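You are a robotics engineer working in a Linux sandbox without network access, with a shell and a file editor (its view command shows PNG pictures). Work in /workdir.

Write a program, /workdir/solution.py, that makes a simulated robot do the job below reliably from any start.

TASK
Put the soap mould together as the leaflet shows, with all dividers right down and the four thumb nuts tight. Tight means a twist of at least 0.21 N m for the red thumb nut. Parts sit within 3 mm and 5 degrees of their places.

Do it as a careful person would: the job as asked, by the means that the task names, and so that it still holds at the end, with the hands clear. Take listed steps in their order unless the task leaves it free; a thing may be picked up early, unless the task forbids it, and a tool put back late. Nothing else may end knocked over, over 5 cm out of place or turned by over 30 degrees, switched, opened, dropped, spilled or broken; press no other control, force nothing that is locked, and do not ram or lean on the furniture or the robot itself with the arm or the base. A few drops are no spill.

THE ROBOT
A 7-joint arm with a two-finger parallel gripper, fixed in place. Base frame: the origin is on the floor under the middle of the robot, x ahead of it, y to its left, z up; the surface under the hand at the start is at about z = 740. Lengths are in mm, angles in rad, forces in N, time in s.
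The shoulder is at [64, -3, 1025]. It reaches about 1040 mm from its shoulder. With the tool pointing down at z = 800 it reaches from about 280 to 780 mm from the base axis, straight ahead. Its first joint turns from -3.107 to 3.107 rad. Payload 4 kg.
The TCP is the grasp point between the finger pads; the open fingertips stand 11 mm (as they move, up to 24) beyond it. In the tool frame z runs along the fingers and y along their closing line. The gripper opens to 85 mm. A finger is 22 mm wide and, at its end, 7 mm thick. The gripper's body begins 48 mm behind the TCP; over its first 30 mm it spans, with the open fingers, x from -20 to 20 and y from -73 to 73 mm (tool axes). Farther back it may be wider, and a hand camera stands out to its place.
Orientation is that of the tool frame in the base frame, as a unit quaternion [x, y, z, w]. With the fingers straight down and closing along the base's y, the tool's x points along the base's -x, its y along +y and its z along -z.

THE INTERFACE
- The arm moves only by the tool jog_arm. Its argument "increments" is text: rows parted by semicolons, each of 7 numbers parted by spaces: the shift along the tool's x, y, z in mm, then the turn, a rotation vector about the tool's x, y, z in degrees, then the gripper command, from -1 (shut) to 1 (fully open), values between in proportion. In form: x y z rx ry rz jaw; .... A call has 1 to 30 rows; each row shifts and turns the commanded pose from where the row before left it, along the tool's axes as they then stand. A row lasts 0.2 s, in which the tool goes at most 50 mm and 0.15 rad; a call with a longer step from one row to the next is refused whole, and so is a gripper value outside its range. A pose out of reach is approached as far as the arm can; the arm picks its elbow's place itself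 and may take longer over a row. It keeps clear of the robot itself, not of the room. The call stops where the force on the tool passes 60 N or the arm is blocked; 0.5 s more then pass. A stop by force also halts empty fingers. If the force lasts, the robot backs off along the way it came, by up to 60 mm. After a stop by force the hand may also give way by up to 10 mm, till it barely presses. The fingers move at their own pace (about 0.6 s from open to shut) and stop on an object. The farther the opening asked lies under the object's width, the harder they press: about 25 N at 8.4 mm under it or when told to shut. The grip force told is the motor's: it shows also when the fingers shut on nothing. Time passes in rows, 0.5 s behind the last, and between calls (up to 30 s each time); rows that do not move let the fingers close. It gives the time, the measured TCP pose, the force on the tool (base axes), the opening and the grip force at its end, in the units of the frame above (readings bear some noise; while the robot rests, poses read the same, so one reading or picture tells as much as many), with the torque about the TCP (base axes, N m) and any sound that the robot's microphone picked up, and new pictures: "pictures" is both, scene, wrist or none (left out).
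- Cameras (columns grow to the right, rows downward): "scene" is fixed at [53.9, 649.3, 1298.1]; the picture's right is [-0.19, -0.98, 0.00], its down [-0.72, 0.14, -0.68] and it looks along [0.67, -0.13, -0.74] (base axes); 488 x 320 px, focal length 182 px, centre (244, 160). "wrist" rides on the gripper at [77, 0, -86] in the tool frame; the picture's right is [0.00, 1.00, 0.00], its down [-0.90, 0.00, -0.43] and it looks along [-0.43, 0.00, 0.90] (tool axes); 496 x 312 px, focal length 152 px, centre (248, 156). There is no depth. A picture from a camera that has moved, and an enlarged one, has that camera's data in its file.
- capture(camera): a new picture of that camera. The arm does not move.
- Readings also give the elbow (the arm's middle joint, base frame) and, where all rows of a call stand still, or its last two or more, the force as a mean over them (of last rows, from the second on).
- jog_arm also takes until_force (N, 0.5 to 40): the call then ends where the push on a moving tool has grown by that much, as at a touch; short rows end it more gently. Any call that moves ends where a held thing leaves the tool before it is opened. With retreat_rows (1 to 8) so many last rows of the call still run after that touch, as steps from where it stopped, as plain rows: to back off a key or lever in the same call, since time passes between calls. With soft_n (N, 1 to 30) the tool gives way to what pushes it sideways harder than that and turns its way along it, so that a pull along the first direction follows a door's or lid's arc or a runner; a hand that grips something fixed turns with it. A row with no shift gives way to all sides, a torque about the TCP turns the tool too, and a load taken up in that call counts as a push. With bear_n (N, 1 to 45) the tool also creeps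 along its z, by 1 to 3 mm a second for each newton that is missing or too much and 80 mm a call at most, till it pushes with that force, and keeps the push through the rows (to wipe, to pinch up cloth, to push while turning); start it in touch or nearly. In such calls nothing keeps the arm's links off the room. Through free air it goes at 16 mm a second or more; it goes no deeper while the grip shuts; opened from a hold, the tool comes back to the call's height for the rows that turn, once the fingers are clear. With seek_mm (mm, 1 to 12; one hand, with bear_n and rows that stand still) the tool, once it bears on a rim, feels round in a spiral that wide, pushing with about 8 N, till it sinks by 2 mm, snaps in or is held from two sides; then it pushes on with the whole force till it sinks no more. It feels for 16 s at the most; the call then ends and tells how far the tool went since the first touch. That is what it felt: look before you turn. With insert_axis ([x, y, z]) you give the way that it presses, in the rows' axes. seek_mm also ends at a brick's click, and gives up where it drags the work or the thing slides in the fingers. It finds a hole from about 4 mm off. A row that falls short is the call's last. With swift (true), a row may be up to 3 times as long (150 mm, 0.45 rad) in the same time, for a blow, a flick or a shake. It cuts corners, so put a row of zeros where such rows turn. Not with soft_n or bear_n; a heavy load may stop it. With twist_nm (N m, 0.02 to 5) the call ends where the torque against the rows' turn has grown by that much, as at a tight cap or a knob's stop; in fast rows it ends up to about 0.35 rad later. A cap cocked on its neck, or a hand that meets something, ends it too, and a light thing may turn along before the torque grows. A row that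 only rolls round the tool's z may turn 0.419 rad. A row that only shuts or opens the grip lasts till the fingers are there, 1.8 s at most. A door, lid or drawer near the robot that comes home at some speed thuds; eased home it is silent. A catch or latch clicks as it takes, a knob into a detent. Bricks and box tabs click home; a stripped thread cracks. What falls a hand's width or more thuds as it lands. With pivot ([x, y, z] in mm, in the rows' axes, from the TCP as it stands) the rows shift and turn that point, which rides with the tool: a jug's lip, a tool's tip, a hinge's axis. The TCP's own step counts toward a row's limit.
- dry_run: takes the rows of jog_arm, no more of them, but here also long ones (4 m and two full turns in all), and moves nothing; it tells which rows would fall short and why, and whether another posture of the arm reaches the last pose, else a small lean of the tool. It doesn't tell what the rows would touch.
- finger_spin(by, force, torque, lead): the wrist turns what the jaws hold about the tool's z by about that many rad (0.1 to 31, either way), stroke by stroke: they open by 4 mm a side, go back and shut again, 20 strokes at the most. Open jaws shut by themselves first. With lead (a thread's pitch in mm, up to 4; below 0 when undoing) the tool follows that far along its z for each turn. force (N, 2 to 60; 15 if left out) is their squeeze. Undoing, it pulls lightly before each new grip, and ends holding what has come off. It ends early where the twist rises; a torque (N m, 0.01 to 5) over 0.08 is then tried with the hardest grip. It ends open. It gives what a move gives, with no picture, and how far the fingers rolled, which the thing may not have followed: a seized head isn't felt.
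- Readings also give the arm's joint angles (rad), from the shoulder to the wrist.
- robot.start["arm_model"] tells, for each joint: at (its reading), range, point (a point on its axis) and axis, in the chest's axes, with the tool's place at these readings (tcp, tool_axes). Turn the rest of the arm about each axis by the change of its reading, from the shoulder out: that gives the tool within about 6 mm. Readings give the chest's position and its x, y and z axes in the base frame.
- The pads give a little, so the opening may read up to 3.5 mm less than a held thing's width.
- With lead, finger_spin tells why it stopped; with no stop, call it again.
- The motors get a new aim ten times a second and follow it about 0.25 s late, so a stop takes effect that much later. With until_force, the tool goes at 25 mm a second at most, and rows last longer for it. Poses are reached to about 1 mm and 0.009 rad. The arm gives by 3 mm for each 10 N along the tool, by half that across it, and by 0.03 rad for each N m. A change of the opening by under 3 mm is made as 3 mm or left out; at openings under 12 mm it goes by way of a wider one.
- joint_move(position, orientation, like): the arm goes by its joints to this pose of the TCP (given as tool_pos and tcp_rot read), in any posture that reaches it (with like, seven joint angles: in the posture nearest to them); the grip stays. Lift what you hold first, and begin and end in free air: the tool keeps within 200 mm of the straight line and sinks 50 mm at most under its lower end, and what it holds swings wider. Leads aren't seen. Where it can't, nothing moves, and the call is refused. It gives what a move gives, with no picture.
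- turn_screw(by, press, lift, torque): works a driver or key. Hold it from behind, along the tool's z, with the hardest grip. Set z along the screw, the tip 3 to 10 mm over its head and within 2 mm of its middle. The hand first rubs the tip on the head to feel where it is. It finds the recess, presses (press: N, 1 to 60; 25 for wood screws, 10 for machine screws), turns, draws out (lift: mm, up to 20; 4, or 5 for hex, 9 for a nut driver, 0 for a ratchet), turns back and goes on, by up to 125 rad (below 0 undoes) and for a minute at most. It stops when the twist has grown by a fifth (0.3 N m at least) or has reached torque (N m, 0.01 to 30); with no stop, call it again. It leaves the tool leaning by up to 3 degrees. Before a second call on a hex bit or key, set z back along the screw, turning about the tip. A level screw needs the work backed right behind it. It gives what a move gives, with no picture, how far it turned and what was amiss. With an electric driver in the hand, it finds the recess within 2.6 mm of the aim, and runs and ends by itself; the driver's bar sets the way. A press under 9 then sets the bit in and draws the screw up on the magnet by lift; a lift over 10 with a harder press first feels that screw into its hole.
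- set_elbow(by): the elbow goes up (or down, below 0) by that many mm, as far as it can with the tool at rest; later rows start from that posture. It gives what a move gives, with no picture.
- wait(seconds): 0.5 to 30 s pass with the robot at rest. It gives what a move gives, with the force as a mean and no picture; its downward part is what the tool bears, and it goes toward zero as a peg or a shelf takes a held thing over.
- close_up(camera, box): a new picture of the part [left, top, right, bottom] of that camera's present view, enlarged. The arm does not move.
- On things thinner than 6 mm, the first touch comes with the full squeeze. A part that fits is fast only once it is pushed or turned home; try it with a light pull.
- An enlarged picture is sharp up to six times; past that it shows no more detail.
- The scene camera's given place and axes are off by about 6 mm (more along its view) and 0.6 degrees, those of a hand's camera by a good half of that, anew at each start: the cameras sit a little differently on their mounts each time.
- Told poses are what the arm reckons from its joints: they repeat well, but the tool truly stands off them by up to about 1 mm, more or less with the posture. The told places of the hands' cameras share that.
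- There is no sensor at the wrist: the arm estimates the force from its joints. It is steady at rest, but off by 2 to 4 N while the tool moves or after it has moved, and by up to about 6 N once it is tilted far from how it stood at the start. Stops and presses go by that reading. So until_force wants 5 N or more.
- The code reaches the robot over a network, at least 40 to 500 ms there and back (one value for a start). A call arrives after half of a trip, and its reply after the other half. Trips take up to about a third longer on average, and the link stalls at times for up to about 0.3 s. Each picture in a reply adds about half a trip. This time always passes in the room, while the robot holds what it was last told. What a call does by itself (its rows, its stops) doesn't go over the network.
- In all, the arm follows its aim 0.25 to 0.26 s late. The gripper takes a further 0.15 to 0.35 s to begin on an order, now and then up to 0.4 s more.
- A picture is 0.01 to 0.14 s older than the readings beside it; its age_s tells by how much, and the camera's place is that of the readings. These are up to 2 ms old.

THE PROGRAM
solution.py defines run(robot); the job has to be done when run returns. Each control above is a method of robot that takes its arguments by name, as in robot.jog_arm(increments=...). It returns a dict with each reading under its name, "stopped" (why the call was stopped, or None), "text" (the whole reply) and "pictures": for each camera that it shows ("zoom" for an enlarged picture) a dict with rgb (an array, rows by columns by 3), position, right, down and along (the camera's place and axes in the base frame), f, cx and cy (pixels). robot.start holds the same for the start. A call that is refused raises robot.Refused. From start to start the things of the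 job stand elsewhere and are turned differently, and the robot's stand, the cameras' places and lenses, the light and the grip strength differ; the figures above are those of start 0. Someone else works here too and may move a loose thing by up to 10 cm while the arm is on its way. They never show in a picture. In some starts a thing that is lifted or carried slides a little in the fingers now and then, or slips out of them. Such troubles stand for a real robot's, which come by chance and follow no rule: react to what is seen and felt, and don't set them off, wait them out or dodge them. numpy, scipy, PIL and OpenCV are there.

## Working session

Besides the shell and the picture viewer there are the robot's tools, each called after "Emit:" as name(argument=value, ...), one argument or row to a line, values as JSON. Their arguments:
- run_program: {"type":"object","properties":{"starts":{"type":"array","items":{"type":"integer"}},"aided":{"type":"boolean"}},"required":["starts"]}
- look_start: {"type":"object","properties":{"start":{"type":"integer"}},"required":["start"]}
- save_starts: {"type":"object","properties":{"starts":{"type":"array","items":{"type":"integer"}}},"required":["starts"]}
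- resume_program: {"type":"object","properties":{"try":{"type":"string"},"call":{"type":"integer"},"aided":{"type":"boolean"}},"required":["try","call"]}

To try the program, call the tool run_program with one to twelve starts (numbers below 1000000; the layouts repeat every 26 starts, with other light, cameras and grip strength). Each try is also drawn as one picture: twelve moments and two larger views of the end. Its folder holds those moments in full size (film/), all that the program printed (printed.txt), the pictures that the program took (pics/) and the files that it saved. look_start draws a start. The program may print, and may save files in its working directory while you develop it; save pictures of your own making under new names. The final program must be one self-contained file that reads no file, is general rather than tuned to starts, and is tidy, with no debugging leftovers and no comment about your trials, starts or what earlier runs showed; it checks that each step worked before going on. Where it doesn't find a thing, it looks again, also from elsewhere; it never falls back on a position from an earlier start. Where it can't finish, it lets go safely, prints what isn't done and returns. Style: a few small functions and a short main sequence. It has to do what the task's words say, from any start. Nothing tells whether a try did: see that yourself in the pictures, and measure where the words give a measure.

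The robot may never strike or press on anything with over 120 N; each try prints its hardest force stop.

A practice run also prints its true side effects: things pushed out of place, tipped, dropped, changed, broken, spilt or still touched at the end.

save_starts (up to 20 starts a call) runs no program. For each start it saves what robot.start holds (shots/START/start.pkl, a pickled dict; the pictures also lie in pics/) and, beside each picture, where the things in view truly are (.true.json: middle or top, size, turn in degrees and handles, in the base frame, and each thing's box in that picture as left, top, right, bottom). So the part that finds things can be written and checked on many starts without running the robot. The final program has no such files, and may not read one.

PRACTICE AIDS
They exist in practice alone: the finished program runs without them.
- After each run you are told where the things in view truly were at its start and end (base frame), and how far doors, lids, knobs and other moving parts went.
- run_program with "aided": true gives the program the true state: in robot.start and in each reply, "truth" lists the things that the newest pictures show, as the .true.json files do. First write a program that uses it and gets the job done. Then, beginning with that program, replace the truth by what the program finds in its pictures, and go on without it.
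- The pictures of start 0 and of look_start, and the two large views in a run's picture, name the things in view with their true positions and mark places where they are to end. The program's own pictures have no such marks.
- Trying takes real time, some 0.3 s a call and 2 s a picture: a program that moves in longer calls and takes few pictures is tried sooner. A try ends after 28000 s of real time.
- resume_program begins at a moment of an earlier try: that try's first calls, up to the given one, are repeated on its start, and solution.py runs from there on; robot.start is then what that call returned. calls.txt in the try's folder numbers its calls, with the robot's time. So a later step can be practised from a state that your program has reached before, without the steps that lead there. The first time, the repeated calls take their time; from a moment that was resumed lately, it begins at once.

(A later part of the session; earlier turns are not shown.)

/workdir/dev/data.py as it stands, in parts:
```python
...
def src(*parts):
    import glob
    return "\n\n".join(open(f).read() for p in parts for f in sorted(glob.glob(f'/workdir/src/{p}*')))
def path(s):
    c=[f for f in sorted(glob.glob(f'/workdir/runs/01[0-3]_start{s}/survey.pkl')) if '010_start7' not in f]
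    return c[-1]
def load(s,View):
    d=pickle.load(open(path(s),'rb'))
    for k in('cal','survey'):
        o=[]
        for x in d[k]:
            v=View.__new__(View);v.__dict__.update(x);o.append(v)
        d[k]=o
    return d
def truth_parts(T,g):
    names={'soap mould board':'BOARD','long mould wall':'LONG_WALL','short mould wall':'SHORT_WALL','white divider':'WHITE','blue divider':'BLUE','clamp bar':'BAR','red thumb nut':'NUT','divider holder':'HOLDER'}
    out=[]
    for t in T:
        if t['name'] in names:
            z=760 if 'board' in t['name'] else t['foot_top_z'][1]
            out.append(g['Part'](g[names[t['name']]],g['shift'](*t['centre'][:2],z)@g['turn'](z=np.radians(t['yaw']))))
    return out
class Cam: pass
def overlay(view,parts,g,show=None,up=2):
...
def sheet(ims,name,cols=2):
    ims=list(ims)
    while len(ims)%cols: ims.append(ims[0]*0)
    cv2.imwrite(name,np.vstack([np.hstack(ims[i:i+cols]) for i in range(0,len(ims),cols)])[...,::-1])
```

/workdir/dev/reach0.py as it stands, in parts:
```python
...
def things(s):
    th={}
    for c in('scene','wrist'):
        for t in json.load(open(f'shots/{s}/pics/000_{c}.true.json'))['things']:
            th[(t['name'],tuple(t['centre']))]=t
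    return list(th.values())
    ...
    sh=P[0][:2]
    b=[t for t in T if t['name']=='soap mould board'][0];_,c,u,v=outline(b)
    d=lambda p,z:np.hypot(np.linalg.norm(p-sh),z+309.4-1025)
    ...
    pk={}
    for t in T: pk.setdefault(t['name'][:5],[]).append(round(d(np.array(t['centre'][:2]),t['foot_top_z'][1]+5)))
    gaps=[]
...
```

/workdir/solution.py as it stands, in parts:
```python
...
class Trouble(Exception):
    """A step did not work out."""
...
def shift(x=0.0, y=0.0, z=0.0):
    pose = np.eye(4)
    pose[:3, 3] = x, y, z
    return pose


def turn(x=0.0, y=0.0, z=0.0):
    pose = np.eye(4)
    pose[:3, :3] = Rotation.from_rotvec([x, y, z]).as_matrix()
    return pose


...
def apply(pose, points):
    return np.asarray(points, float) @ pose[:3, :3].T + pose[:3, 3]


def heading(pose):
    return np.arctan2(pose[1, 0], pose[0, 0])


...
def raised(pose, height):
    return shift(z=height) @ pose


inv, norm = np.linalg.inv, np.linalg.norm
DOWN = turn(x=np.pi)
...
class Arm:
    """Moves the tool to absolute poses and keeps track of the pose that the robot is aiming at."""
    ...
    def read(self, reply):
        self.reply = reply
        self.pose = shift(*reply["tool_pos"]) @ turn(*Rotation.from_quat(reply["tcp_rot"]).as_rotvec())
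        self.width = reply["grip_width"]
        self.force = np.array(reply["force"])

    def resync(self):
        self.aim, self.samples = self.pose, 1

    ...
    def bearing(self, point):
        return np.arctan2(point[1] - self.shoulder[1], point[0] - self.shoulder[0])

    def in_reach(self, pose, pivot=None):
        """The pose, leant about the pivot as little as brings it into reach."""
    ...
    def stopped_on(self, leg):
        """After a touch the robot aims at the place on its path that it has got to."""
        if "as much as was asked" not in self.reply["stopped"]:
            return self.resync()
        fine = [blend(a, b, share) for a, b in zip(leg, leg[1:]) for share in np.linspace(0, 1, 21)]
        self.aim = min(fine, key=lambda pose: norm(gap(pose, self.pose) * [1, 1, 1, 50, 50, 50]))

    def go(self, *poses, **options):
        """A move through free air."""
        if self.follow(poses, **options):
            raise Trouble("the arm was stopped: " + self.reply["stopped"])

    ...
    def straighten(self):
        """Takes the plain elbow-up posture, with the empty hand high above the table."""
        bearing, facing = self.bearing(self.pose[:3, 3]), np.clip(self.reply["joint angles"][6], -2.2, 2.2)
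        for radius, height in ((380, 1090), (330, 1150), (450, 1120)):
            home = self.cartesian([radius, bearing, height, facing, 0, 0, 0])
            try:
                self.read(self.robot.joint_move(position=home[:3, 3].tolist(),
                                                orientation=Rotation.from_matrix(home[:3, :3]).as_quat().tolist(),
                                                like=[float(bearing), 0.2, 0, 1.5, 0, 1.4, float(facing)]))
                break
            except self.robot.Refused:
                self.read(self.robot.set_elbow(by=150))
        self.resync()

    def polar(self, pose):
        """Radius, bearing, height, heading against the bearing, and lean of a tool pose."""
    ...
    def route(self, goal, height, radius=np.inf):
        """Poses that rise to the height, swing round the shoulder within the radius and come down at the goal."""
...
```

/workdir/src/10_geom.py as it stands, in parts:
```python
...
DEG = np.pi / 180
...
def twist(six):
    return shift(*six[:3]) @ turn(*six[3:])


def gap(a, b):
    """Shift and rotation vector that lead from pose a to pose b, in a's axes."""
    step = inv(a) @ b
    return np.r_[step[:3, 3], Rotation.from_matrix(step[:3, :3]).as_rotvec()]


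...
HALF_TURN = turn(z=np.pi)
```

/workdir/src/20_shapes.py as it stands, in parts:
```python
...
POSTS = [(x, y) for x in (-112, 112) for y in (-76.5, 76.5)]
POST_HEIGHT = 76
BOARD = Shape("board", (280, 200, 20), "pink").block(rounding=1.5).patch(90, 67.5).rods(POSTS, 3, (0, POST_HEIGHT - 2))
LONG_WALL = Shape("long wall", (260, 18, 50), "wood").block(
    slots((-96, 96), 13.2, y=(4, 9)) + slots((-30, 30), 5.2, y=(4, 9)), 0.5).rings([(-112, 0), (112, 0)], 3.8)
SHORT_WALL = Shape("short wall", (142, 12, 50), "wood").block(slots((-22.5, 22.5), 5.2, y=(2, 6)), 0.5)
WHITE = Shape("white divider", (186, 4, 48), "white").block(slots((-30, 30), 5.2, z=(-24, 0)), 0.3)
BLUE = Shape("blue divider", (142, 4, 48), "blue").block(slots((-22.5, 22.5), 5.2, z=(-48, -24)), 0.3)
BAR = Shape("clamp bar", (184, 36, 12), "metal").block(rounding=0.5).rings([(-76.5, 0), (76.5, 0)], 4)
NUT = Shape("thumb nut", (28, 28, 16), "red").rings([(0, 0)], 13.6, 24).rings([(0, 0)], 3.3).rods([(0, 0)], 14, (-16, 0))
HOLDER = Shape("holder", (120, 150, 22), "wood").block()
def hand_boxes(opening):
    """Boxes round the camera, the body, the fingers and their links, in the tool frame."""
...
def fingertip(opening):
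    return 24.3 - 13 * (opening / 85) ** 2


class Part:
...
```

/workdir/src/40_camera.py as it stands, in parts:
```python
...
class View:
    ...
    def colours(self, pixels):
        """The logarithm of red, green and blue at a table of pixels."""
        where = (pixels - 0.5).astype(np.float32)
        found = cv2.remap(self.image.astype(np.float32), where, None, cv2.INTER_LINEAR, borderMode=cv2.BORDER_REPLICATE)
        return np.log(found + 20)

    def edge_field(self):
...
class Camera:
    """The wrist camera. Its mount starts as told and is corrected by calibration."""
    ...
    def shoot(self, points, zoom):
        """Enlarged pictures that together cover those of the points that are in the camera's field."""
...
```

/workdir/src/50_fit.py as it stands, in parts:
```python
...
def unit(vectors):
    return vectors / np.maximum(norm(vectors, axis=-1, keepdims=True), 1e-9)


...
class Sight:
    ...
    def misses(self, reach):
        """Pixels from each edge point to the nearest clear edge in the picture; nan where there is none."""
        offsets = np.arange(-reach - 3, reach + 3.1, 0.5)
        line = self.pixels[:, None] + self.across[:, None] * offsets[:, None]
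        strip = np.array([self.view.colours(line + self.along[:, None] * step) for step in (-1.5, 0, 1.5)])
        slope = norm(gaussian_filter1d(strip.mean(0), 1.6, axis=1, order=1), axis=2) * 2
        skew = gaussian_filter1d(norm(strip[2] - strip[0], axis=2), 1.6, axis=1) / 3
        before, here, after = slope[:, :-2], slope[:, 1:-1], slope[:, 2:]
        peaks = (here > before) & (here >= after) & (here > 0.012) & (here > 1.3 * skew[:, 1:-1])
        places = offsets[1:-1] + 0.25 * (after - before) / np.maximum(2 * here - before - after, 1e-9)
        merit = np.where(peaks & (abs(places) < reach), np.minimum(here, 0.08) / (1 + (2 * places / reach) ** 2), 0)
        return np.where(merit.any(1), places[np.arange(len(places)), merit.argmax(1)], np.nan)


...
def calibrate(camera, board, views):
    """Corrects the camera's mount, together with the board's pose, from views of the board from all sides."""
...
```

View /workdir/v1.png

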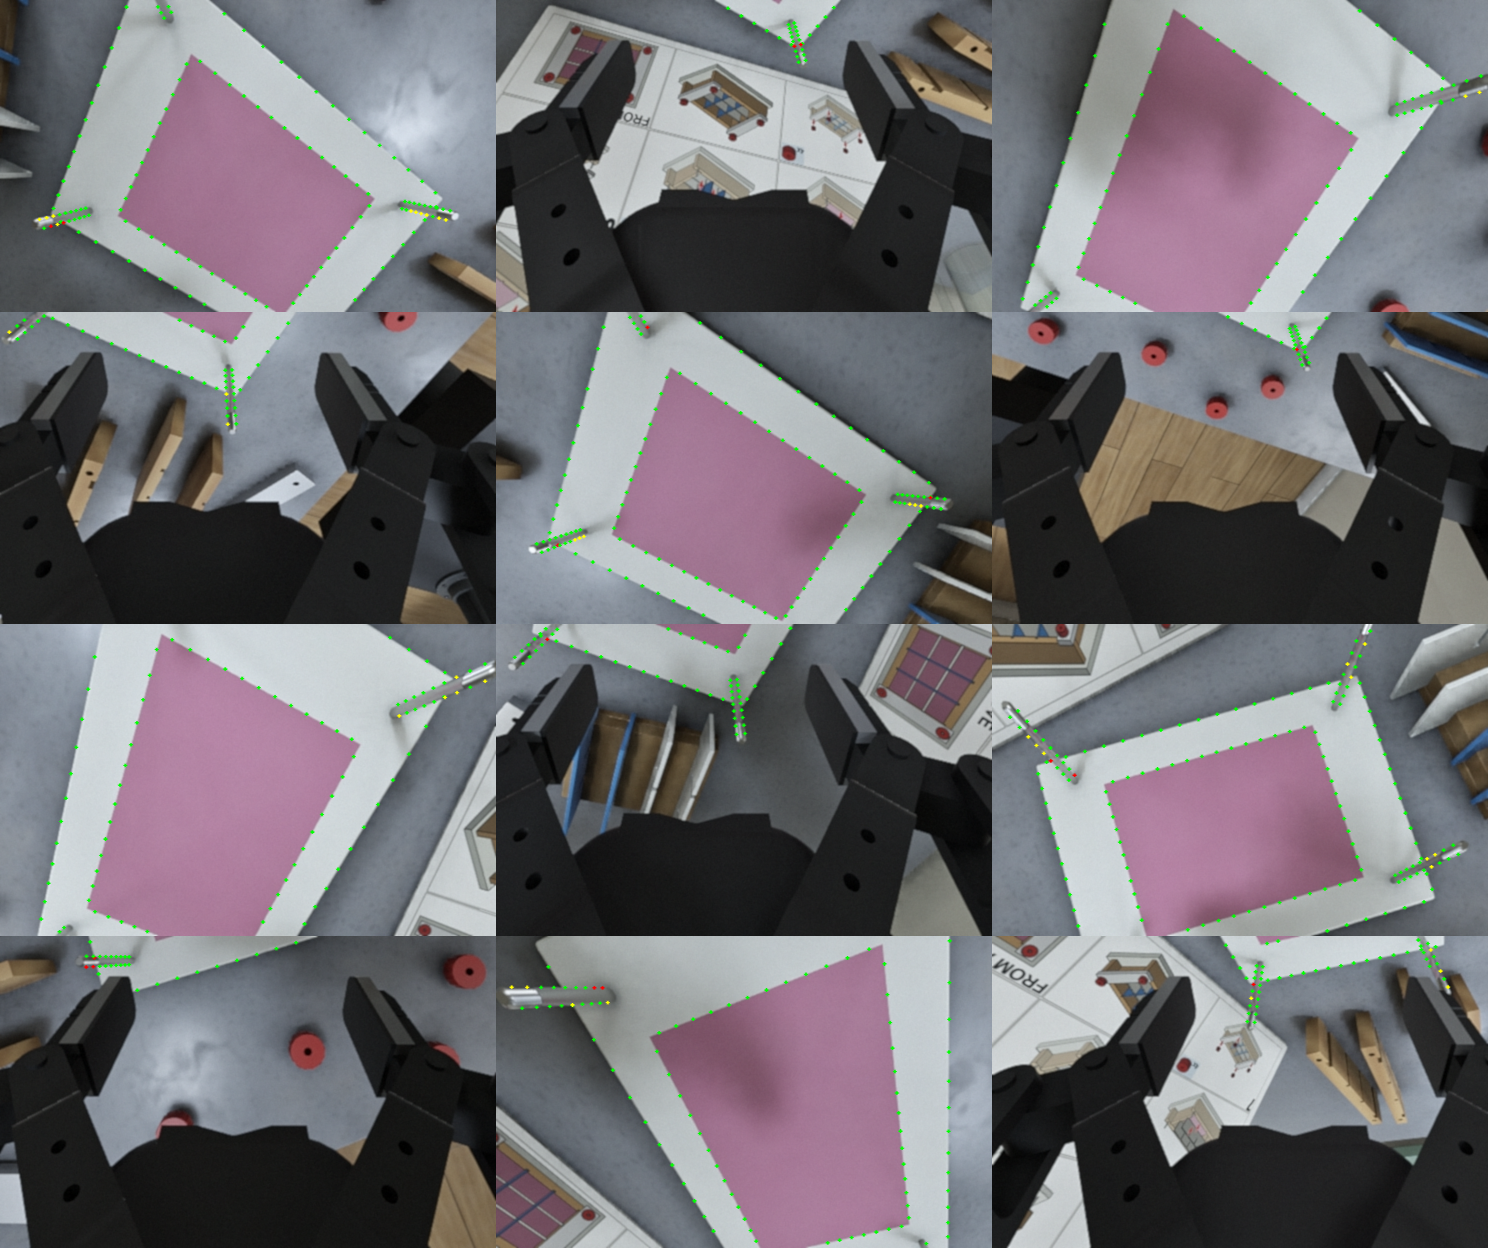

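```bash
cd /workdir && cat > dev/t4.py <<'E'
from data import *
import time
exec(src('10','20','30','40','50'))
rng=np.random.default_rng(0);R={}
for s in map(int,sys.argv[1:]):
    d=load(s,View);P=truth_parts(d['truth'].values(),globals())
    cam=Cam();cam.mount=cam.told_mount=d['mount']
    b=[p for p in P if p.shape is BOARD][0];t0=b.pose;t=time.time()
    q=calibrate(cam,b,d['cal']);m0=cam.mount
    for v in d['survey']: v.pose=v.tool@cam.mount
    q=calibrate(cam,b,d['cal']+d['survey'])
    print(s,'cal',round(q,2),gap(m0,cam.mount)/[1,1,1,DEG,DEG,DEG],'board',(gap(t0,b.pose)/[1,1,1,DEG,DEG,DEG])[[0,1,2,5]],round(time.time()-t,1))
    for p in P:
        if p is b: continue
        t0=p.pose;res=[]
        n=twist(rng.uniform(-1,1,6)*[5,3,0,0,0,2*DEG])
        for f in (np.eye(4),HALF_TURN):
            p.pose=t0@n@f
            q=fit(p,d['survey'],P,[8,8,0,0,0,0 if p.shape is NUT else 4],[8,8,1,0,0,0 if p.shape is NUT else 4]);res.append((q,p.pose,(gap(t0@f,p.pose)/[1,1,1,DEG,DEG,DEG])[[0,1,2,5]]))
            if 'wall' not in p.shape.name: break
        best=max(res,key=lambda r:r[0]);p.pose=best[1]
        R.setdefault(p.shape.name,[]).append([s,res[0][0],res[-1][0],*best[2]])
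for k,v in R.items():
    v=np.array(v);print(k,'q',np.percentile(v[:,1:3].max(1),[0,10,50]),'other',np.percentile(v[:,1:3].min(1),[50,100]),'mindiff',abs(v[:,1]-v[:,2]).min().round(2),'first',(v[:,1]>v[:,2]).mean().round(2),'mean',v[:,3:].mean(0),'sd',v[:,3:].std(0),'max',abs(v[:,3:]).max(0))
if len(sys.argv)==2: sheet([overlay(v,P,globals(),up=2) for v in [d['survey'][i] for i in (4,5,14,17,22,23,24,25)]],'/workdir/v1.png',2)
E
cd dev && time python t4.py $(seq 0 25); python t4.py 3 >/dev/null
```

```text
0 cal 0.94 [ 0.19  0.26 -0.    0.06 -0.09  0.17] board [ 1.07 -0.51 -0.51  0.37] 0.3
1 cal 0.94 [ 0.6  -0.2   0.24 -0.03 -0.35  0.65] board [ 0.15 -0.05 -1.13  0.11] 0.3
2 cal 0.93 [ 0.01 -0.13 -0.02 -0.03  0.06 -0.19] board [ 0.65 -0.26 -0.8  -0.06] 0.4
3 cal 0.9 [-0.62 -0.45 -0.04 -0.08  0.3  -0.48] board [-0.04 -0.05  0.22 -0.13] 0.4
4 cal 0.92 [ 0.28  0.25 -0.05  0.05 -0.03 -0.1 ] board [-0.24  0.26 -0.   -0.18] 0.4
5 cal 0.91 [ 0.67  0.08 -0.07  0.01 -0.31  0.44] board [-0.37 -0.26 -1.04  0.36] 0.4
6 cal 0.94 [-0.18 -0.33  0.1  -0.06  0.05 -0.03] board [-0.23 -0.02  0.08  0.43] 0.4
7 cal 0.9 [-0.04 -0.3   0.18 -0.04 -0.03  0.12] board [-0.08  0.04 -0.44  0.49] 0.3
8 cal 0.93 [-0.09 -0.3   0.05 -0.05  0.15 -0.38] board [-1.09  0.65 -0.55  0.47] 0.4
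9 cal 0.9 [ 0.29 -0.   -0.14 -0.01 -0.17  0.3 ] board [ 0.99 -0.01 -0.18 -0.28] 0.4
10 cal 0.92 [ 0.11 -0.06 -0.06 -0.02 -0.15  0.39] board [ 0.26 -0.24 -0.35 -0.25] 0.5
11 cal 0.94 [-0.3   0.04  0.1   0.02  0.01  0.19] board [0.08 0.48 0.32 0.28] 0.9
12 cal 0.91 [-0.37 -0.2   0.06 -0.03  0.22 -0.36] board [ 0.78 -0.05 -0.97 -0.44] 0.3
13 cal 0.88 [-0.26 -0.41 -0.13 -0.1   0.11 -0.14] board [0.31 0.31 0.63 0.15] 0.4
14 cal 0.95 [-0.24 -0.05  0.01 -0.01  0.1  -0.13] board [ 0.53  0.42 -0.35  0.39] 0.4
15 cal 0.94 [ 0.   -0.35  0.09 -0.07  0.07 -0.22] board [ 0.39  0.07 -0.37 -0.06] 0.5
16 cal 0.92 [-0.45 -0.15  0.13 -0.02 -0.06  0.45] board [ 0.3  -0.11  0.1  -0.08] 0.4
17 cal 0.94 [-0.62 -0.15 -0.01 -0.04  0.08  0.17] board [-0.18 -0.34  0.07 -0.15] 0.3
18 cal 0.93 [-0.18 -0.22 -0.13 -0.06 -0.06  0.32] board [-0.05 -0.36 -0.35  0.09] 0.4
19 cal 0.94 [-0.13  0.1   0.06  0.03  0.08 -0.11] board [-1.28  0.22  0.19  0.14] 0.4
20 cal 0.93 [-0.37 -0.14 -0.02 -0.03  0.22 -0.39] board [ 1.32 -0.65 -0.77  0.11] 0.5
21 cal 0.91 [-0.26 -0.3  -0.07 -0.07  0.09 -0.12] board [ 0.57  0.13 -0.93  0.25] 0.3
22 cal 0.94 [ 0.14  0.14  0.    0.03 -0.16  0.39] board [-0.67 -0.46 -0.56 -0.33] 0.4
23 cal 0.95 [-0.47 -0.02 -0.06 -0.01  0.13 -0.09] board [-0.62  0.47 -0.24  0.09] 0.4
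24 cal 0.94 [-0.    0.29 -0.1   0.06  0.1  -0.3 ] board [ 0.68  0.32  0.88 -0.37] 0.3
25 cal 0.95 [ 0.22 -0.5   0.11 -0.1  -0.1   0.15] board [-0.51  0.95 -0.26  0.09] 0.3
long wall q [0.63 0.79 0.9 ] other [0.55 0.7 ] mindiff 0.21 first 0.0 mean [-0.11 -0.13 -0.38 -0.09] sd [0.52 0.49 0.55 0.27] max [1.5  1.12 1.35 0.51]
short wall q [0.8  0.86 0.9 ] other [0.58 0.68] mindiff 0.22 first 0.0 mean [-0.16 -0.09 -0.35  0.02] sd [0.58 0.46 0.44 0.32] max [1.86 1.04 1.16 0.53]
white divider q [0.68 0.72 0.83] other [0.83 0.92] mindiff 0.0 first 0.0 mean [ 0.22 -0.07 -0.3   0.02] sd [0.6  0.63 0.52 0.29] max [1.74 1.68 1.36 0.53]
blue divider q [0.65 0.75 0.83] other [0.83 0.93] mindiff 0.0 first 0.0 mean [ 0.23 -0.04 -0.37  0.02] sd [0.59 0.59 0.48 0.31] max [1.81 1.75 1.2  0.67]
clamp bar q [0.48 0.58 0.78] other [0.78 0.88] mindiff 0.0 first 0.0 mean [ 0.1  -0.08 -0.21 -0.08] sd [0.51 0.53 0.46 0.29] max [1.22 1.41 1.11 0.61]
thumb nut q [0.66 0.73 0.88] other [0.88 0.95] mindiff 0.0 first 0.0 mean [ 0.1   0.06 -0.77 -0.06] sd [0.47 0.53 0.54 1.06] max [1.23 1.49 2.01 1.98]
holder q [0.6  0.7  0.76] other [0.76 0.85] mindiff 0.0 first 0.0 mean [ 0.18  0.08 -0.34  0.03] sd [0.51 0.63 0.39 0.28] max [1.33 1.46 0.97 0.46]
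real	3m44.006s
user	3m37.538s
sys	0m2.875s
```

View /workdir/v1.png

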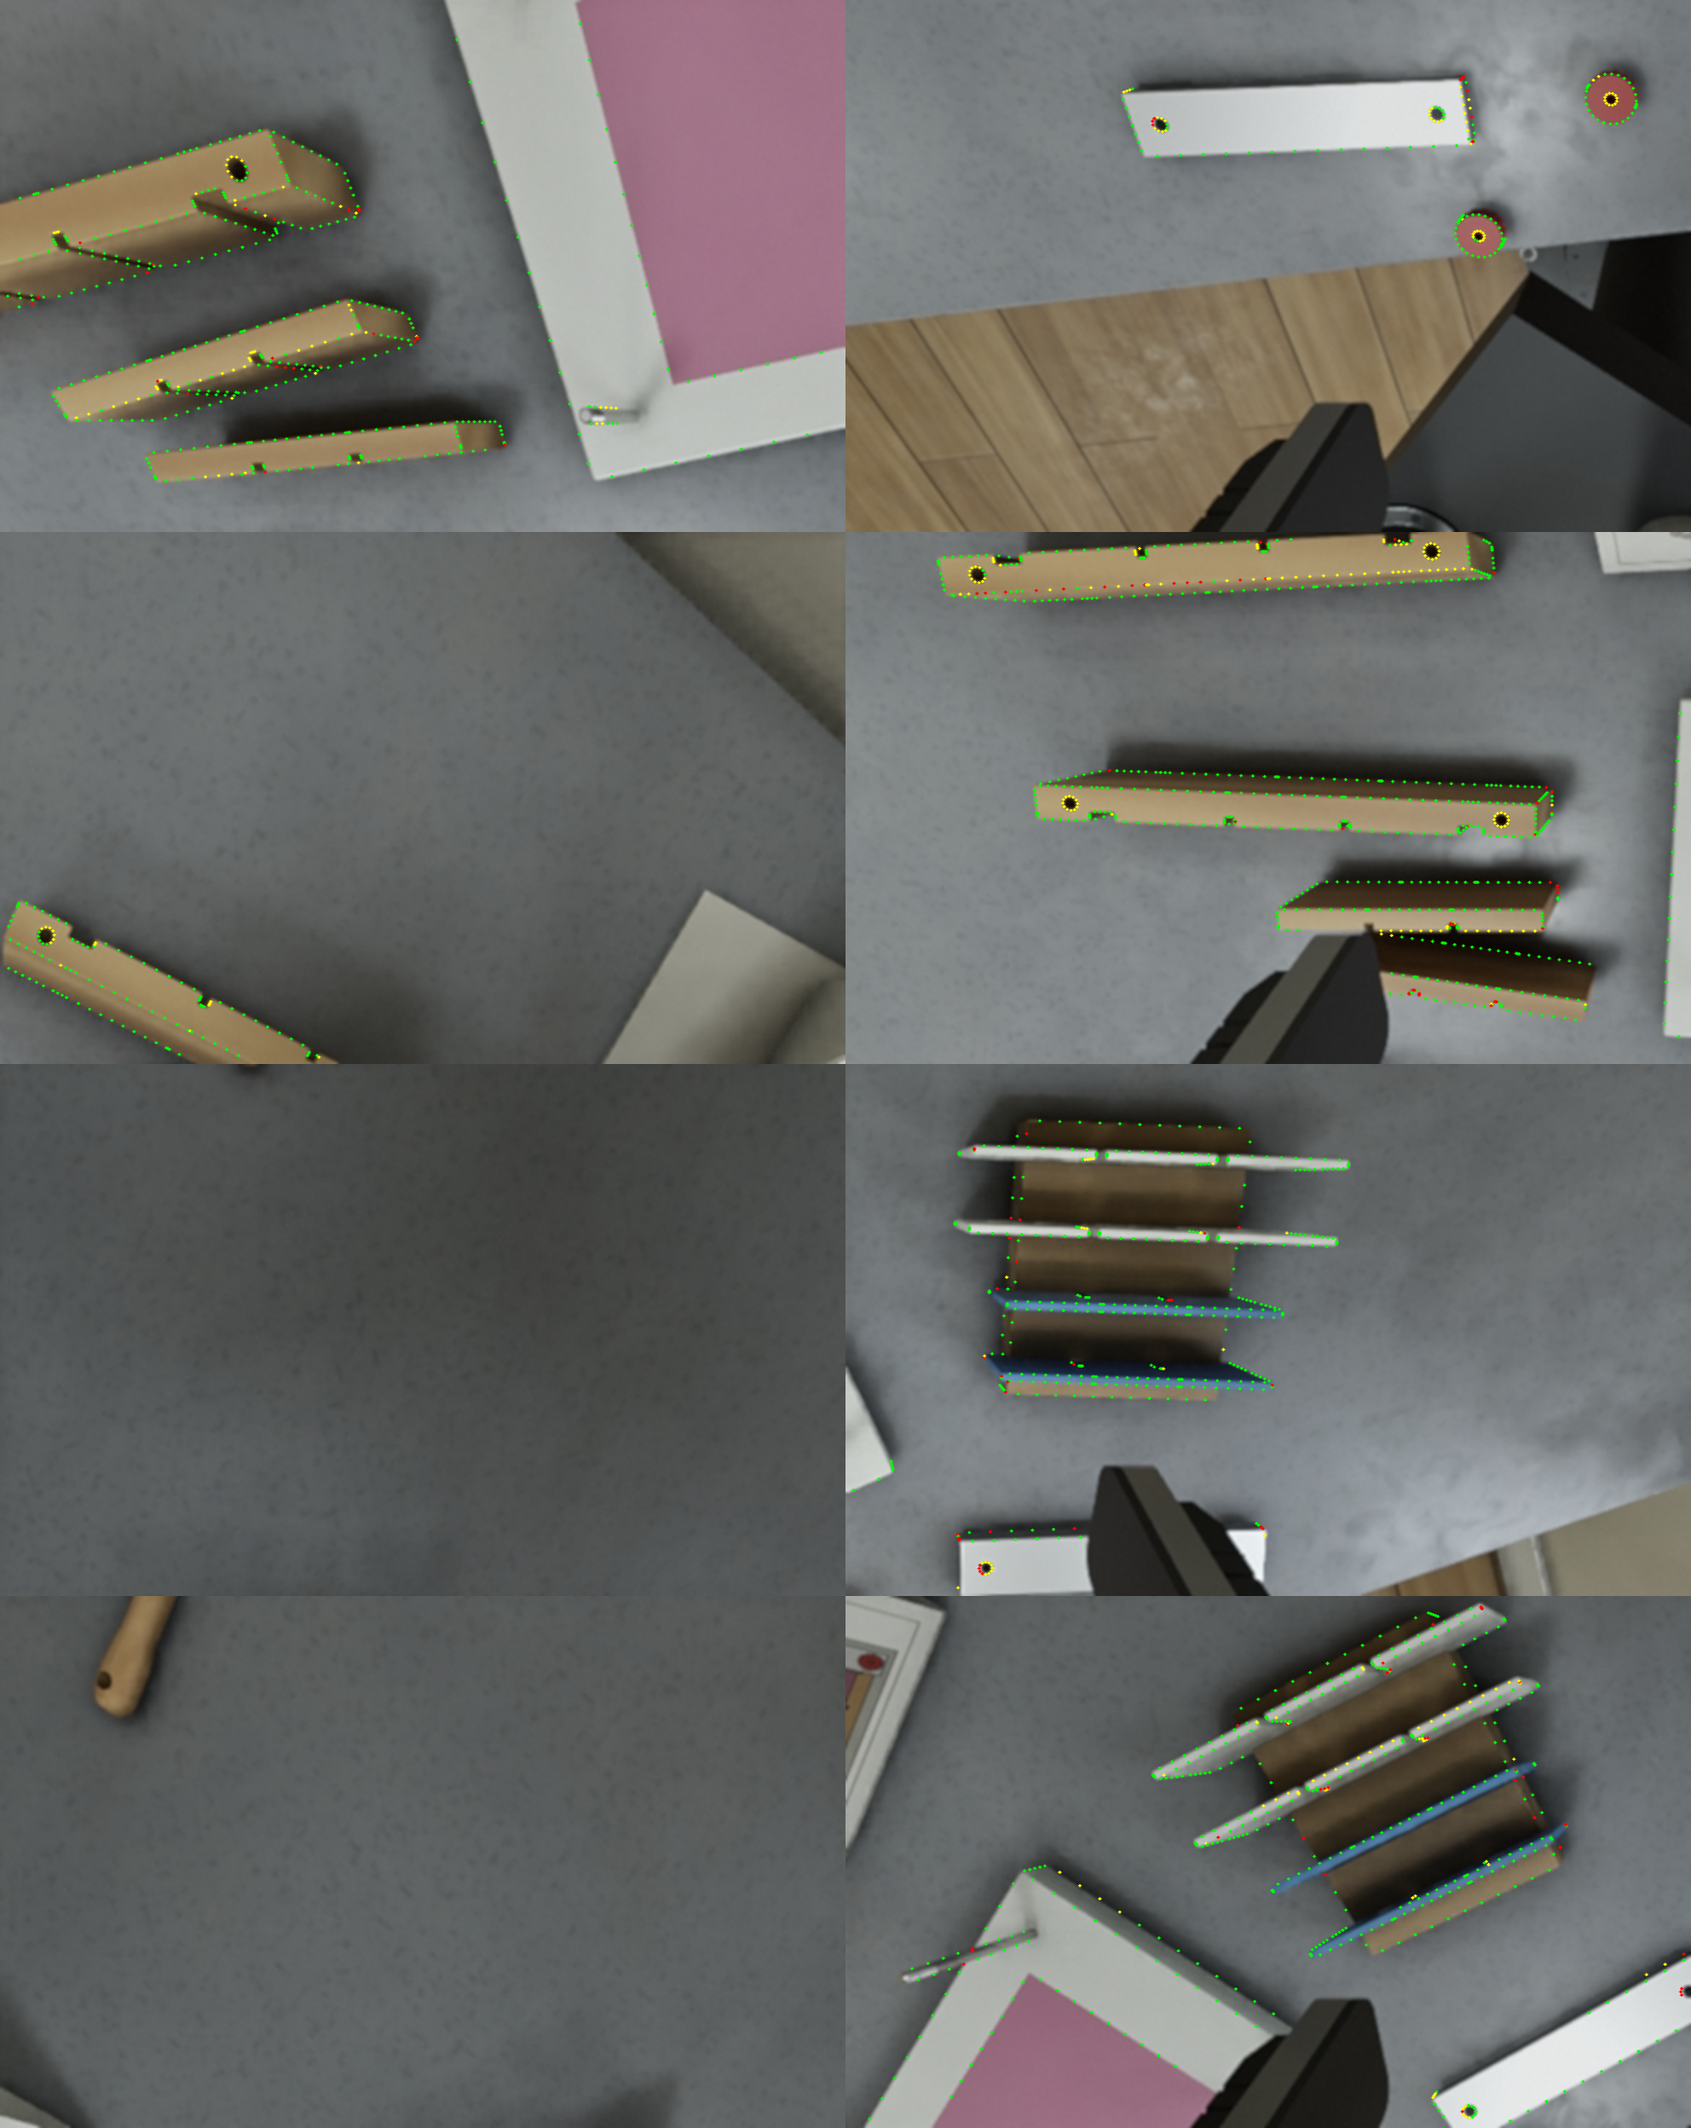

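```bash
cd /workdir && python - <<'E'
p='/workdir/src/40_camera.py';s=open(p).read()
s=s.replace('''        """The logarithm of red, green and blue at a table of pixels."""
        where = (pixels - 0.5).astype(np.float32)
        found = cv2.remap(self.image.astype(np.float32), where, None, cv2.INTER_LINEAR, borderMode=cv2.BORDER_REPLICATE)
        return np.log(found + 20)
''','''        where = (pixels - 0.5).astype(np.float32)
        return cv2.remap(self.image.astype(np.float32), where, None, cv2.INTER_LINEAR, borderMode=cv2.BORDER_REPLICATE)
''')
open(p,'w').write(s)
p='/workdir/src/50_fit.py';s=open(p).read()
s=s.replace('''        strip = np.array([self.view.colours(line + self.along[:, None] * step) for step in (-1.5, 0, 1.5)])
''','''        strip = np.array(np.split(self.view.colours(np.vstack([line + self.along[:, None] * step
                                                               for step in (-1.5, 0, 1.5)])), 3))
        strip /= strip.mean((0, 2), keepdims=True) + 20
''')
open(p,'w').write(s)
p='/workdir/src/20_shapes.py';s=open(p).read()
s=s.replace("return 24.3 - 13 * (opening / 85) ** 2","return 24.5 - 13.4 * ((opening - 12) / 73) ** 2")
open(p,'w').write(s)
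E
cat > src/70_work.py <<'E'
# ---------------------------------------------------------------- planning

QUARTER_TURN = turn(z=np.pi / 2)
SEATS = ([(LONG_WALL, side @ shift(0, -76.5, 50)) for side in (np.eye(4), HALF_TURN)]
         + [(SHORT_WALL, side @ shift(96, 0, 50) @ QUARTER_TURN) for side in (np.eye(4), HALF_TURN)]
         + [(WHITE, side @ shift(0, 22.5, 48)) for side in (np.eye(4), HALF_TURN)]
         + [(BLUE, side @ shift(30, 0, 48) @ QUARTER_TURN) for side in (np.eye(4), HALF_TURN)]
         + [(BAR, side @ shift(112, 0, 62) @ QUARTER_TURN) for side in (np.eye(4), HALF_TURN)]
         + [(NUT, shift(*POSTS[corner], 78)) for corner in (0, 3, 1, 2)])
GUIDES = {SHORT_WALL: LONG_WALL, WHITE: SHORT_WALL, BLUE: LONG_WALL}
GROOVES = {SHORT_WALL: (96, 4), WHITE: (22.5, 2), BLUE: (30, 4)}


def distances(points, boxes):
    """Distance from each point to the nearest box, below zero inside it."""
    outside = np.maximum(boxes[:, 0] - points[:, None], points[:, None] - boxes[:, 1])
    return (norm(np.maximum(outside, 0), axis=2) + np.minimum(outside.max(2), 0)).min(1)


def corners(boxes):
    return np.array([corner for each in boxes for corner in itertools.product(*each.T)])


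def clearance(tool, opening, parts):
    """The least distance between the hand and the parts."""
    hand, least = hand_boxes(opening), 50.0
    for part in parts:
        if norm(part.pose[:2, 3] - tool[:2, 3]) < 300:
            between = inv(tool) @ part.pose
            least = min(least, distances(apply(between, part.shape.edges[:, 0]), hand).min(),
                        distances(apply(inv(between), corners(hand[3:])), part.shape.boxes).min())
    return least


def grasps(shape):
    """Tool poses in the part's frame, each with a cost."""
    flat = shape.size[2] < 20
    if shape is NUT:
        places = [(0, angle * DEG, 0) for angle in range(0, 360, 15)]
    else:
        places = itertools.product((0, -15, 15, -30, 30, -45, 45), (0, np.pi), (0,) if flat else (0, -12 * DEG, -24 * DEG))
    for offset, facing, pitch in places:
        for depth in [shape.size[2] - 1.5] if flat else (30, 22):
            tip = shift(offset, 0, -depth) @ turn(z=facing) @ turn(y=-pitch) @ DOWN
            yield tip @ shift(z=-fingertip(shape.size[1])), abs(offset) / 15 + abs(pitch) / (8 * DEG) + 2 * (depth == 22)


def in_pads(hold):
    """The pose in the tool frame that a part takes once the pads have squared it up."""
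    along, up = unit(hold[:3, 0] * [1, 0, 1]), unit(hold[:3, 2] * [1, 0, 1])
    along = unit(along - up * (along @ up)) if along.any() else np.cross([0, 1, 0], up)
    pose = shift(*hold[:3, 3] * [1, 0, 1])
    pose[:3, :3] = np.column_stack([along, np.cross(up, along), up])
    return pose


class Job:
    def __init__(self, robot):
        self.arm = Arm(robot)
        self.camera = Camera(self.arm)
        self.board, self.parts, self.seated = None, [], {}
        self.held = self.hold = None

    def others(self, part):
        return [other for other in self.parts if other is not part]

    def carry_height(self):
        return self.board.pose[2, 3] + POST_HEIGHT + 70

    def travel(self, goal):
        reach = norm(self.board.pose[:2, 3] - self.arm.shoulder[:2]) - 40
        near = norm(goal[:2, 3] - self.arm.aim[:2, 3]) < 120 and norm(gap(goal, self.arm.aim)[3:]) < 30 * DEG
        self.arm.go(*self.arm.route(goal, self.carry_height(), np.inf if near else reach))

    def awkwardness(self, tool):
        """A cost for a tool pose that needs leaning or lies near the end of the wrist's turn."""
        lean = norm(gap(tool, self.arm.in_reach(tool))[3:]) / DEG
        return lean, max(abs(self.arm.polar(tool)[3]) / DEG - 125, 0) / 8

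    def plan(self, part, seat):
        """The best grasp for taking the part to the seat: its cost, tool pose, opening, and the part's goal."""
        shape, options = part.shape, []
        flips = [np.eye(4)] if "wall" in shape.name else [np.eye(4), HALF_TURN]
        for (grasp, cost), flip in itertools.product(grasps(shape), flips):
            take, put = part.pose @ grasp, self.board.pose @ seat @ flip @ grasp
            lean, strain = self.awkwardness(take)
            cost += lean * (0.4 if shape is LONG_WALL else 2) + strain
            if shape is not NUT:
                lean, strain = self.awkwardness(raised(put, shape.size[2] + 30))
                cost += lean * 10 + strain
            options.append((cost, take, put, flip))
        best = (np.inf,)
        for cost, take, put, flip in sorted(options, key=lambda option: option[0]):
            if cost >= best[0]:
                break
            leant = self.arm.in_reach(take)
            opening = shape.size[1] + 10 + 35 * abs(leant[2, 1])
            room = min(clearance(leant, opening, self.others(part)), 1.5 + 6 * (shape is NUT)
                       + clearance(put, shape.size[1] + 10, list(self.seated.values())) + 3 * (shape is BAR))
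            best = min(best, (cost + 3 * max(3 - room, 0), leant, opening, seat @ flip), key=lambda option: option[0])
        return best

    def inspect(self, part, tool):
        """Looks at a loose part from above its grasp and corrects its pose."""
        self.travel(self.arm.in_reach(raised(tool, 120), part.pose[:3, 3]))
        views = self.camera.shoot(apply(part.pose, part.shape.edges[:, 0]), 3)
        spin = 0 if part.shape is NUT else 4
        quality = fit(part, views, self.parts, [7, 7, 0, 0, 0, spin], [7, 7, 0.1, 0, 0, spin])
        if quality < 0.45:
            raise Trouble(f"the {part.shape.name} is not where it was")

    def take(self, part, seat):
        arm = self.arm
        self.inspect(part, self.plan(part, seat)[1])
        _, tool, opening, seat = self.plan(part, seat)
        arm.grip(opening)
        self.travel(arm.in_reach(raised(tool, part.shape.size[2] + 45), part.pose[:3, 3]))
        arm.go(arm.in_reach(tool @ shift(z=-min(part.shape.size[2], 30) - 8)))
        if arm.feel(tool, force=8, step=4):
            arm.go(tool @ shift(z=-40))
            raise Trouble(f"the fingers met something at the {part.shape.name}")
        arm.grip(0)
        if abs(arm.width - part.shape.size[1] + 1) > 3:
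            raise Trouble(f"the fingers missed the {part.shape.name}")
        self.held, self.hold = part, in_pads(inv(arm.pose) @ part.pose)
        arm.go(arm.in_reach(arm.aim @ shift(z=-25)), step=8)
        return seat

    def measure_hold(self, views, span):
        part = self.held
        part.pose = views[0].tool @ self.hold
        if part.shape is NUT:
            quality = fit(part, views, [], [span, 0, span, 0, 0, 0], [span, 1, span, 0, 1, 0])
        else:
            quality = fit(part, views, [], [span, 0, span, 0, span / 2, 0], [span, 1, span, 0.1, span / 2, 0.5])
        self.hold = inv(views[0].tool) @ part.pose
        return quality

    def measure_board(self, views, span):
        before = self.board.pose
        quality = fit(self.board, views, self.parts, [span, span, 0, 0, 0, span / 2], [span, span, 0.1, 0.01, 0.01, span / 2])
        for part in self.seated.values():
            part.pose = self.board.pose @ inv(before) @ part.pose
        return quality

    def goal(self, shape, seat, views):
        """Where the part has to go: over the posts, or in line with the grooves as they stand."""
        goal = self.board.pose @ seat
        if shape in GUIDES:
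            ends = []
            for guide in self.seated.values():
                if guide.shape is GUIDES[shape]:
                    fit(guide, views, self.parts, [0] * 6, [0.3, 0.3, 0, 0, 0, 0.1])
                    x, y = GROOVES[shape]
                    grooves = apply(inv(goal) @ guide.pose, [[x, y, 0], [-x, y, 0]])
                    ends.append(grooves[abs(grooves[:, 1]).argmin()])
            slope = np.subtract(*ends)
            goal = goal @ shift(*np.mean(ends, 0)[:2]) @ turn(z=np.arctan(slope[1] / slope[0]))
        return goal

    def align(self, seat, height):
        """Brings the held part over its seat, and returns the tool pose at which it will be home."""
        arm, shape = self.arm, self.held.shape
        goal = self.board.pose @ seat
        self.travel(arm.in_reach(raised(goal @ inv(self.hold), POST_HEIGHT + 15 - seat[2, 3] + shape.size[2])))
        for span in (8, 2):
            held = apply(arm.pose @ self.hold, shape.edges[:, 0])
            views = self.camera.shoot(np.r_[held, apply(self.board.pose, BOARD.edges[:, 0])], 3)
            if self.measure_hold(views, span) < 0.3:
                raise Trouble(f"the {shape.name} is not in the hand as it was")
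            if self.measure_board(views, span) < 0.4:
                raise Trouble("the board is not where it was")
            home = self.goal(shape, seat, views) @ inv(self.hold)
            arm.go(arm.in_reach(raised(home, height + 4)), step=10)
        return home

    def insert(self, index, seat):
        arm, part = self.arm, self.held
        entry = (POST_HEIGHT if part.shape not in GUIDES else 50) - seat[2, 3] + part.shape.size[2]
        home = self.align(seat, entry)
        for across, along in ((0, 0), (0.7, 0), (-0.7, 0), (0, 0.8), (0, -0.8), (1.3, 0), (-1.3, 0)):
            aside = shift(*(self.board.pose @ seat)[:3, :3] @ [along, across, 0]) @ home
            arm.go(raised(aside, entry + 2))
            if not arm.feel(raised(aside, entry - 5), force=6, step=1):
                break
        else:
            raise Trouble(f"the {part.shape.name} does not go in")
        arm.feel(raised(home, 4), force=12, step=4)
        arm.feel(raised(home, -4), force=10, step=1)
        self.let_go()
        self.seated[index] = part

    def screw(self, index, seat):
        arm, part = self.arm, self.held
        self.hold = self.hold @ turn(z=heading(inv(self.hold) @ DOWN))
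        seat = seat @ turn(z=arm.bearing((self.board.pose @ seat)[:3, 3]) - heading(self.board.pose @ seat) + np.pi / 2)
        home = self.align(seat, 14)
        arm.feel(raised(home, 6), force=6, step=1)
        for _ in range(8):
            arm.read(arm.robot.finger_spin(by=31, force=15, torque=0.3, lead=1))
            arm.resync()
            if arm.reply["stopped"]:
                break
        self.let_go()
        self.seated[index] = part

    def let_go(self):
        arm, part = self.arm, self.held
        part.pose, self.held = arm.pose @ self.hold, None
        arm.grip(part.shape.size[1] + 10)
        arm.resync()
        arm.go(arm.in_reach(raised(arm.aim, 40)), step=10)

    def review(self, part):
        self.travel(self.arm.in_reach(raised(self.arm.aim, 70), part.pose[:3, 3]))
        views = self.camera.shoot(apply(self.board.pose, BOARD.edges[:, 0]), 3)
        self.measure_board(views, 3)
        return fit(part, views, self.parts, [2, 2, 0, 0, 0, 0], [2, 2, 1, 0, 0.5, 0 if part.shape is NUT else 1])

    def calibrate(self):
        views, middle = [], self.board.pose[:3, 3]
        points = apply(self.board.pose, BOARD.edges[:, 0])
        for facing, lean, back, height in ((-130, 0, 0, 200), (-60, 0, 180, 220), (0, -30, 0, 200), (60, 0, 180, 220), (130, 0, 0, 200)):
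            tool = shift(*middle) @ turn(z=self.arm.bearing(middle)) @ shift(-back) @ turn(z=facing * DEG) @ turn(y=lean * DEG)
            self.travel(self.arm.in_reach(tool @ shift(-70, 0, height) @ DOWN, middle))
            views += self.camera.shoot(points, 2)
        return calibrate(self.camera, self.board, views)
E
cat > dev/debug.py <<'E'
import pickle,time
np.set_printoptions(suppress=True,linewidth=200,precision=2)
U=np.array([1,1,1,DEG,DEG,DEG]);LOG=[];JOB=[None];T0=time.time()
def say(*a): print(f'[{JOB[0].arm.reply.get("time_s",0):.0f}]',*a)
_fit=fit
def fit(part,views,others,span,spread=None):
    p0=part.pose;q=_fit(part,views,others,span,spread)
    say('  fit',len(LOG),part.shape.name,'q%.2f'%q,gap(p0,part.pose)/U,'n',len(views))
    LOG.append(dict(shape=part.shape.name,p0=p0,p1=part.pose,views=[v.__dict__ for v in views],others=[(o.shape.name,o.pose) for o in others if o is not part],span=span,spread=spread,q=q))
    return q
_feel=Arm.feel
def feel(self,*poses,**k):
    r=_feel(self,*poses,**k);say('  feel',k,r,'left',(poses[-1][:3,3]-self.pose[:3,3]),'F',self.force,'T',self.reply['ft_torque'],'w',self.width);return r
Arm.feel=feel
_grip=Arm.grip
def grip(self,o):
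    _grip(self,o);say('  grip',round(o,1),self.width,self.reply['gripper_force'],'F',self.force)
Arm.grip=grip
def watch(robot):
    for name in('jog_arm','finger_spin','joint_move','wait'):
        def w(f=getattr(robot,name),name=name,**k):
            r=f(**k)
            if name=='finger_spin' or any(x in r['text'].lower() for x in('thud','click','crack','sound','slid','slip','left the')): say('  TEXT',name,r['text'][:900].replace('\n',' | '))
            elif r['stopped'] and 'as much as was asked' not in r['stopped']: say('  STOP',r['stopped'])
            return r
        setattr(robot,name,w)
def truth_parts(T):
    names={'soap mould board':BOARD,'long mould wall':LONG_WALL,'short mould wall':SHORT_WALL,'white divider':WHITE,'blue divider':BLUE,'clamp bar':BAR,'red thumb nut':NUT,'divider holder':HOLDER}
    return [Part(names[t['name']],shift(*t['centre'][:2],760 if 'board' in t['name'] else t['foot_top_z'][1])@turn(z=np.radians(t['yaw']+180))) for t in T if t['name'] in names]
def dump(): pickle.dump(LOG,open('fits.pkl','wb'));print('real',round(time.time()-T0))
E
cat > dev/aided.py <<'E'
def run(robot):
    job=Job(robot);JOB[0]=job;watch(robot)
    job.parts=truth_parts(robot.start['truth']);job.board=[p for p in job.parts if p.shape is BOARD][0]
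    print(len(job.parts))
    try:
        job.arm.straighten();say('cal',job.calibrate(),gap(job.camera.told_mount,job.camera.mount)/U)
        for p in job.parts:
            if p is not job.board: p.pose=raised(p.pose,job.board.pose[2,3]-760)
        for i,(shape,seat) in enumerate(SEATS):
            part=min([p for p in job.parts if p.shape is shape and p not in job.seated.values()],key=lambda p:job.plan(p,seat)[0])
            pl=job.plan(part,seat);say('PART',i,shape.name,'cost',round(pl[0],1),gap(part.pose@DOWN,pl[1])/U)
            s=job.take(part,seat)
            (job.screw if shape is NUT else job.insert)(i,s)
            job.review(part);say('placed',gap(job.board.pose@s,part.pose)/U)
    finally: dump()
E
cat > dev/mk.sh <<'E'
#!/bin/bash
cd /workdir; out=""
for f in src/*.py "$@"; do cat $f; echo; echo; done | python -c "import sys;print(sys.stdin.read().rstrip())" > solution.py
python -m py_compile solution.py
E
chmod +x dev/mk.sh; dev/mk.sh dev/debug.py dev/aided.py; python - <<'E'
import pickle
for s in range(26):
    st=pickle.load(open(f'/workdir/shots/{s}/start.pkl','rb'))
import sys;sys.path.insert(0,'/workdir/dev')
from reach0 import things
print([(s,len([t for t in things(s) if t['name'].split()[-1] in('board','wall','divider','bar','nut','holder')])) for s in range(26)])
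print(st.keys())
E
```

```text
[(0, 15), (1, 15), (2, 15), (3, 16), (4, 16), (5, 15), (6, 15), (7, 15), (8, 15), (9, 15), (10, 15), (11, 15), (12, 15), (13, 15), (14, 15), (15, 16), (16, 16), (17, 16), (18, 15), (19, 15), (20, 15), (21, 15), (22, 16), (23, 16), (24, 15), (25, 15)]
dict_keys(['stopped', 'text', 'time_s', 'tool_pos', 'tcp_rot', 'force', 'ft_torque', 'grip_width', 'gripper_force', 'joint angles', 'elbow', 'chest position', 'chest axes', 'pictures', 'arm_model'])
```

Emit:
run_program(
  starts=[3],
  aided=true,
)

```text
start 3: the program crashed; ended at 359 s after 239 calls; force stops 0; side effects: sm cross1 is still touched; picture: runs/014_start3/film.png
truly, at the start (base frame, mm): soap mould board middle [498.0, 341.0, 788.0], turned -41.0 degrees; long mould wall middle [316.0, 705.0, 765.0], turned 145.0 degrees; short mould wall middle [272.0, 506.0, 765.0], turned -38.0 degrees; long mould wall middle [261.0, 590.0, 765.0], turned -40.0 degrees; short mould wall middle [264.0, 459.0, 765.0], turned -47.0 degrees; white divider middle [716.0, 114.0, 772.0], turned -68.0 degrees; blue divider middle [646.0, 86.0, 772.0], turned -68.0 degrees; clamp bar middle [201.0, 376.0, 746.0], turned -50.0 degrees; white divider middle [751.0, 128.0, 772.0], turned -68.0 degrees; blue divider middle [681.0, 100.0, 772.0], turned -68.0 degrees; clamp bar middle [536.0, 26.0, 746.0], turned -64.0 degrees; red thumb nut middle [204.0, 261.0, 748.0], turned -75.0 degrees; red thumb nut middle [362.0, 131.0, 748.0], turned 37.0 degrees; red thumb nut middle [317.0, 247.0, 748.0], turned -73.0 degrees; red thumb nut middle [432.0, 163.0, 748.0], turned 3.0 degrees; divider holder middle [698.0, 107.0, 751.0], turned -68.0 degrees
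truly, at the end (base frame, mm): soap mould board middle [498.0, 341.0, 788.0], turned -41.0 degrees; long mould wall middle [447.0, 283.0, 785.0], turned 139.0 degrees; short mould wall middle [571.0, 279.0, 785.0], turned -131.0 degrees; long mould wall middle [548.0, 399.0, 785.0], turned -41.0 degrees; short mould wall middle [425.0, 405.0, 785.0], turned 49.0 degrees; white divider middle [488.0, 322.0, 809.0], turned -41.0 degrees; blue divider middle [474.0, 360.0, 875.0], turned 49.0 degrees; clamp bar middle [201.0, 376.0, 746.0], turned -50.0 degrees; white divider middle [517.0, 356.0, 809.0], turned -41.0 degrees; blue divider middle [680.0, 100.0, 772.0], turned -68.0 degrees; clamp bar middle [536.0, 26.0, 746.0], turned -64.0 degrees; red thumb nut middle [204.0, 261.0, 748.0], turned -75.0 degrees; red thumb nut middle [362.0, 131.0, 748.0], turned 37.0 degrees; red thumb nut middle [317.0, 247.0, 748.0], turned -73.0 degrees; red thumb nut middle [432.0, 163.0, 748.0], turned 3.0 degrees; soap mould leaflet middle [694.0, 545.0, 873.0], turned -35.0 degrees
 q0.92 [-0.   -0.68  0.01  0.    0.   -0.13] n 2
[293]   grip 14.0 14.0 0.1 F [ 0.2  1.  -0.9]
[299]   feel {'force': 8, 'step': 4} False left [ 1.03  0.25 -0.14] F [1.2 0.  0.7] T [-0.01, 0.09, 0.02] w 14.0
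[301]   grip 0 3.9 28.2 F [1.4 0.  0.7]
[308]   fit 48 white divider q0.42 [ 3.53 -0.17 -4.05 -0.01 -3.13  0.12] n 6
[308]   fit 49 board q0.88 [ 0.02  0.47 -0.01 -0.   -0.   -0.05] n 6
[308]   fit 50 short wall q0.00 [-0. -0. -0.  0. -0.  0.] n 6
[308]   fit 51 short wall q0.82 [ 0.06 -0.22  0.    0.    0.    0.03] n 6
[313]   fit 52 white divider q0.41 [ 0.98 -0.07 -0.98 -0.01 -0.2  -0.05] n 6
[313]   fit 53 board q0.67 [-0.17 -0.39  0.01  0.    0.   -0.04] n 6
[313]   fit 54 short wall q0.00 [-0.  0.  0. -0. -0. -0.] n 6
[313]   fit 55 short wall q0.80 [ 0.   -0.09  0.    0.   -0.    0.03] n 6
[320]   feel {'force': 6, 'step': 1} False left [ 0.05 -0.56  0.37] F [ 0.9  1.5 -0.7] T [-0.2, 0.08, 0.04] w 3.9
[323]   feel {'force': 12, 'step': 4} True left [ -0.85  -0.46 -14.23] F [ 1.1  0.1 -0.1] T [-0.01, 0.19, -0.07] w 3.9
[326]   feel {'force': 10, 'step': 1} True left [ -0.35  -0.36 -22.23] F [0.8 0.  1.2] T [-0.08, 0.28, -0.01] w 3.9
[327]   grip 14.0 14.0 0.0 F [0.6 0.1 0.9]
[331]   fit 56 board q0.81 [ 0.28  0.49 -0.01 -0.   -0.    0.08] n 2
[331]   fit 57 white divider q0.43 [-0.67 -0.85  0.17  0.   -0.07  0.23] n 2
[331] placed [-0.23 -2.5  18.38 -0.03  0.24  0.25]
[331] PART 6 blue divider cost 3.0 [  45.      0.      5.66   -0.      0.   -180.  ]
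[336]   fit 58 blue divider q0.75 [ 0.08  0.69  0.01  0.    0.   -0.39] n 2
[338]   grip 14.0 14.0 0.1 F [ 0.1  0.9 -0.1]
[344]   feel {'force': 8, 'step': 4} False left [-0.54 -0.24  0.56] F [-1.6 -1.  -1.3] T [0.22, -0.14, 0.1] w 14.0
[345]   grip 0 3.9 27.9 F [-1.6 -1.1 -1.1]
[356]   fit 59 blue divider q0.19 [ 8.3   0.18 -2.14  0.01 -1.91  0.1 ] n 5
real 246
Traceback (most recent call last):
  File "solution.py", line 793, in run
    (job.screw if shape is NUT else job.insert)(i,s)
    ~~~~~~~~~~~~~~~~~~~~~~~~~~~~~~~~~~~~~~~~~~~^^^^^
  File "solution.py", line 699, in insert
    home = self.align(seat, entry)
  File "solution.py", line 689, in align
    raise Trouble(f"the {shape.name} is not in the hand as it was")
<run_path>.Trouble: the blue divider is not in the hand as it was
```

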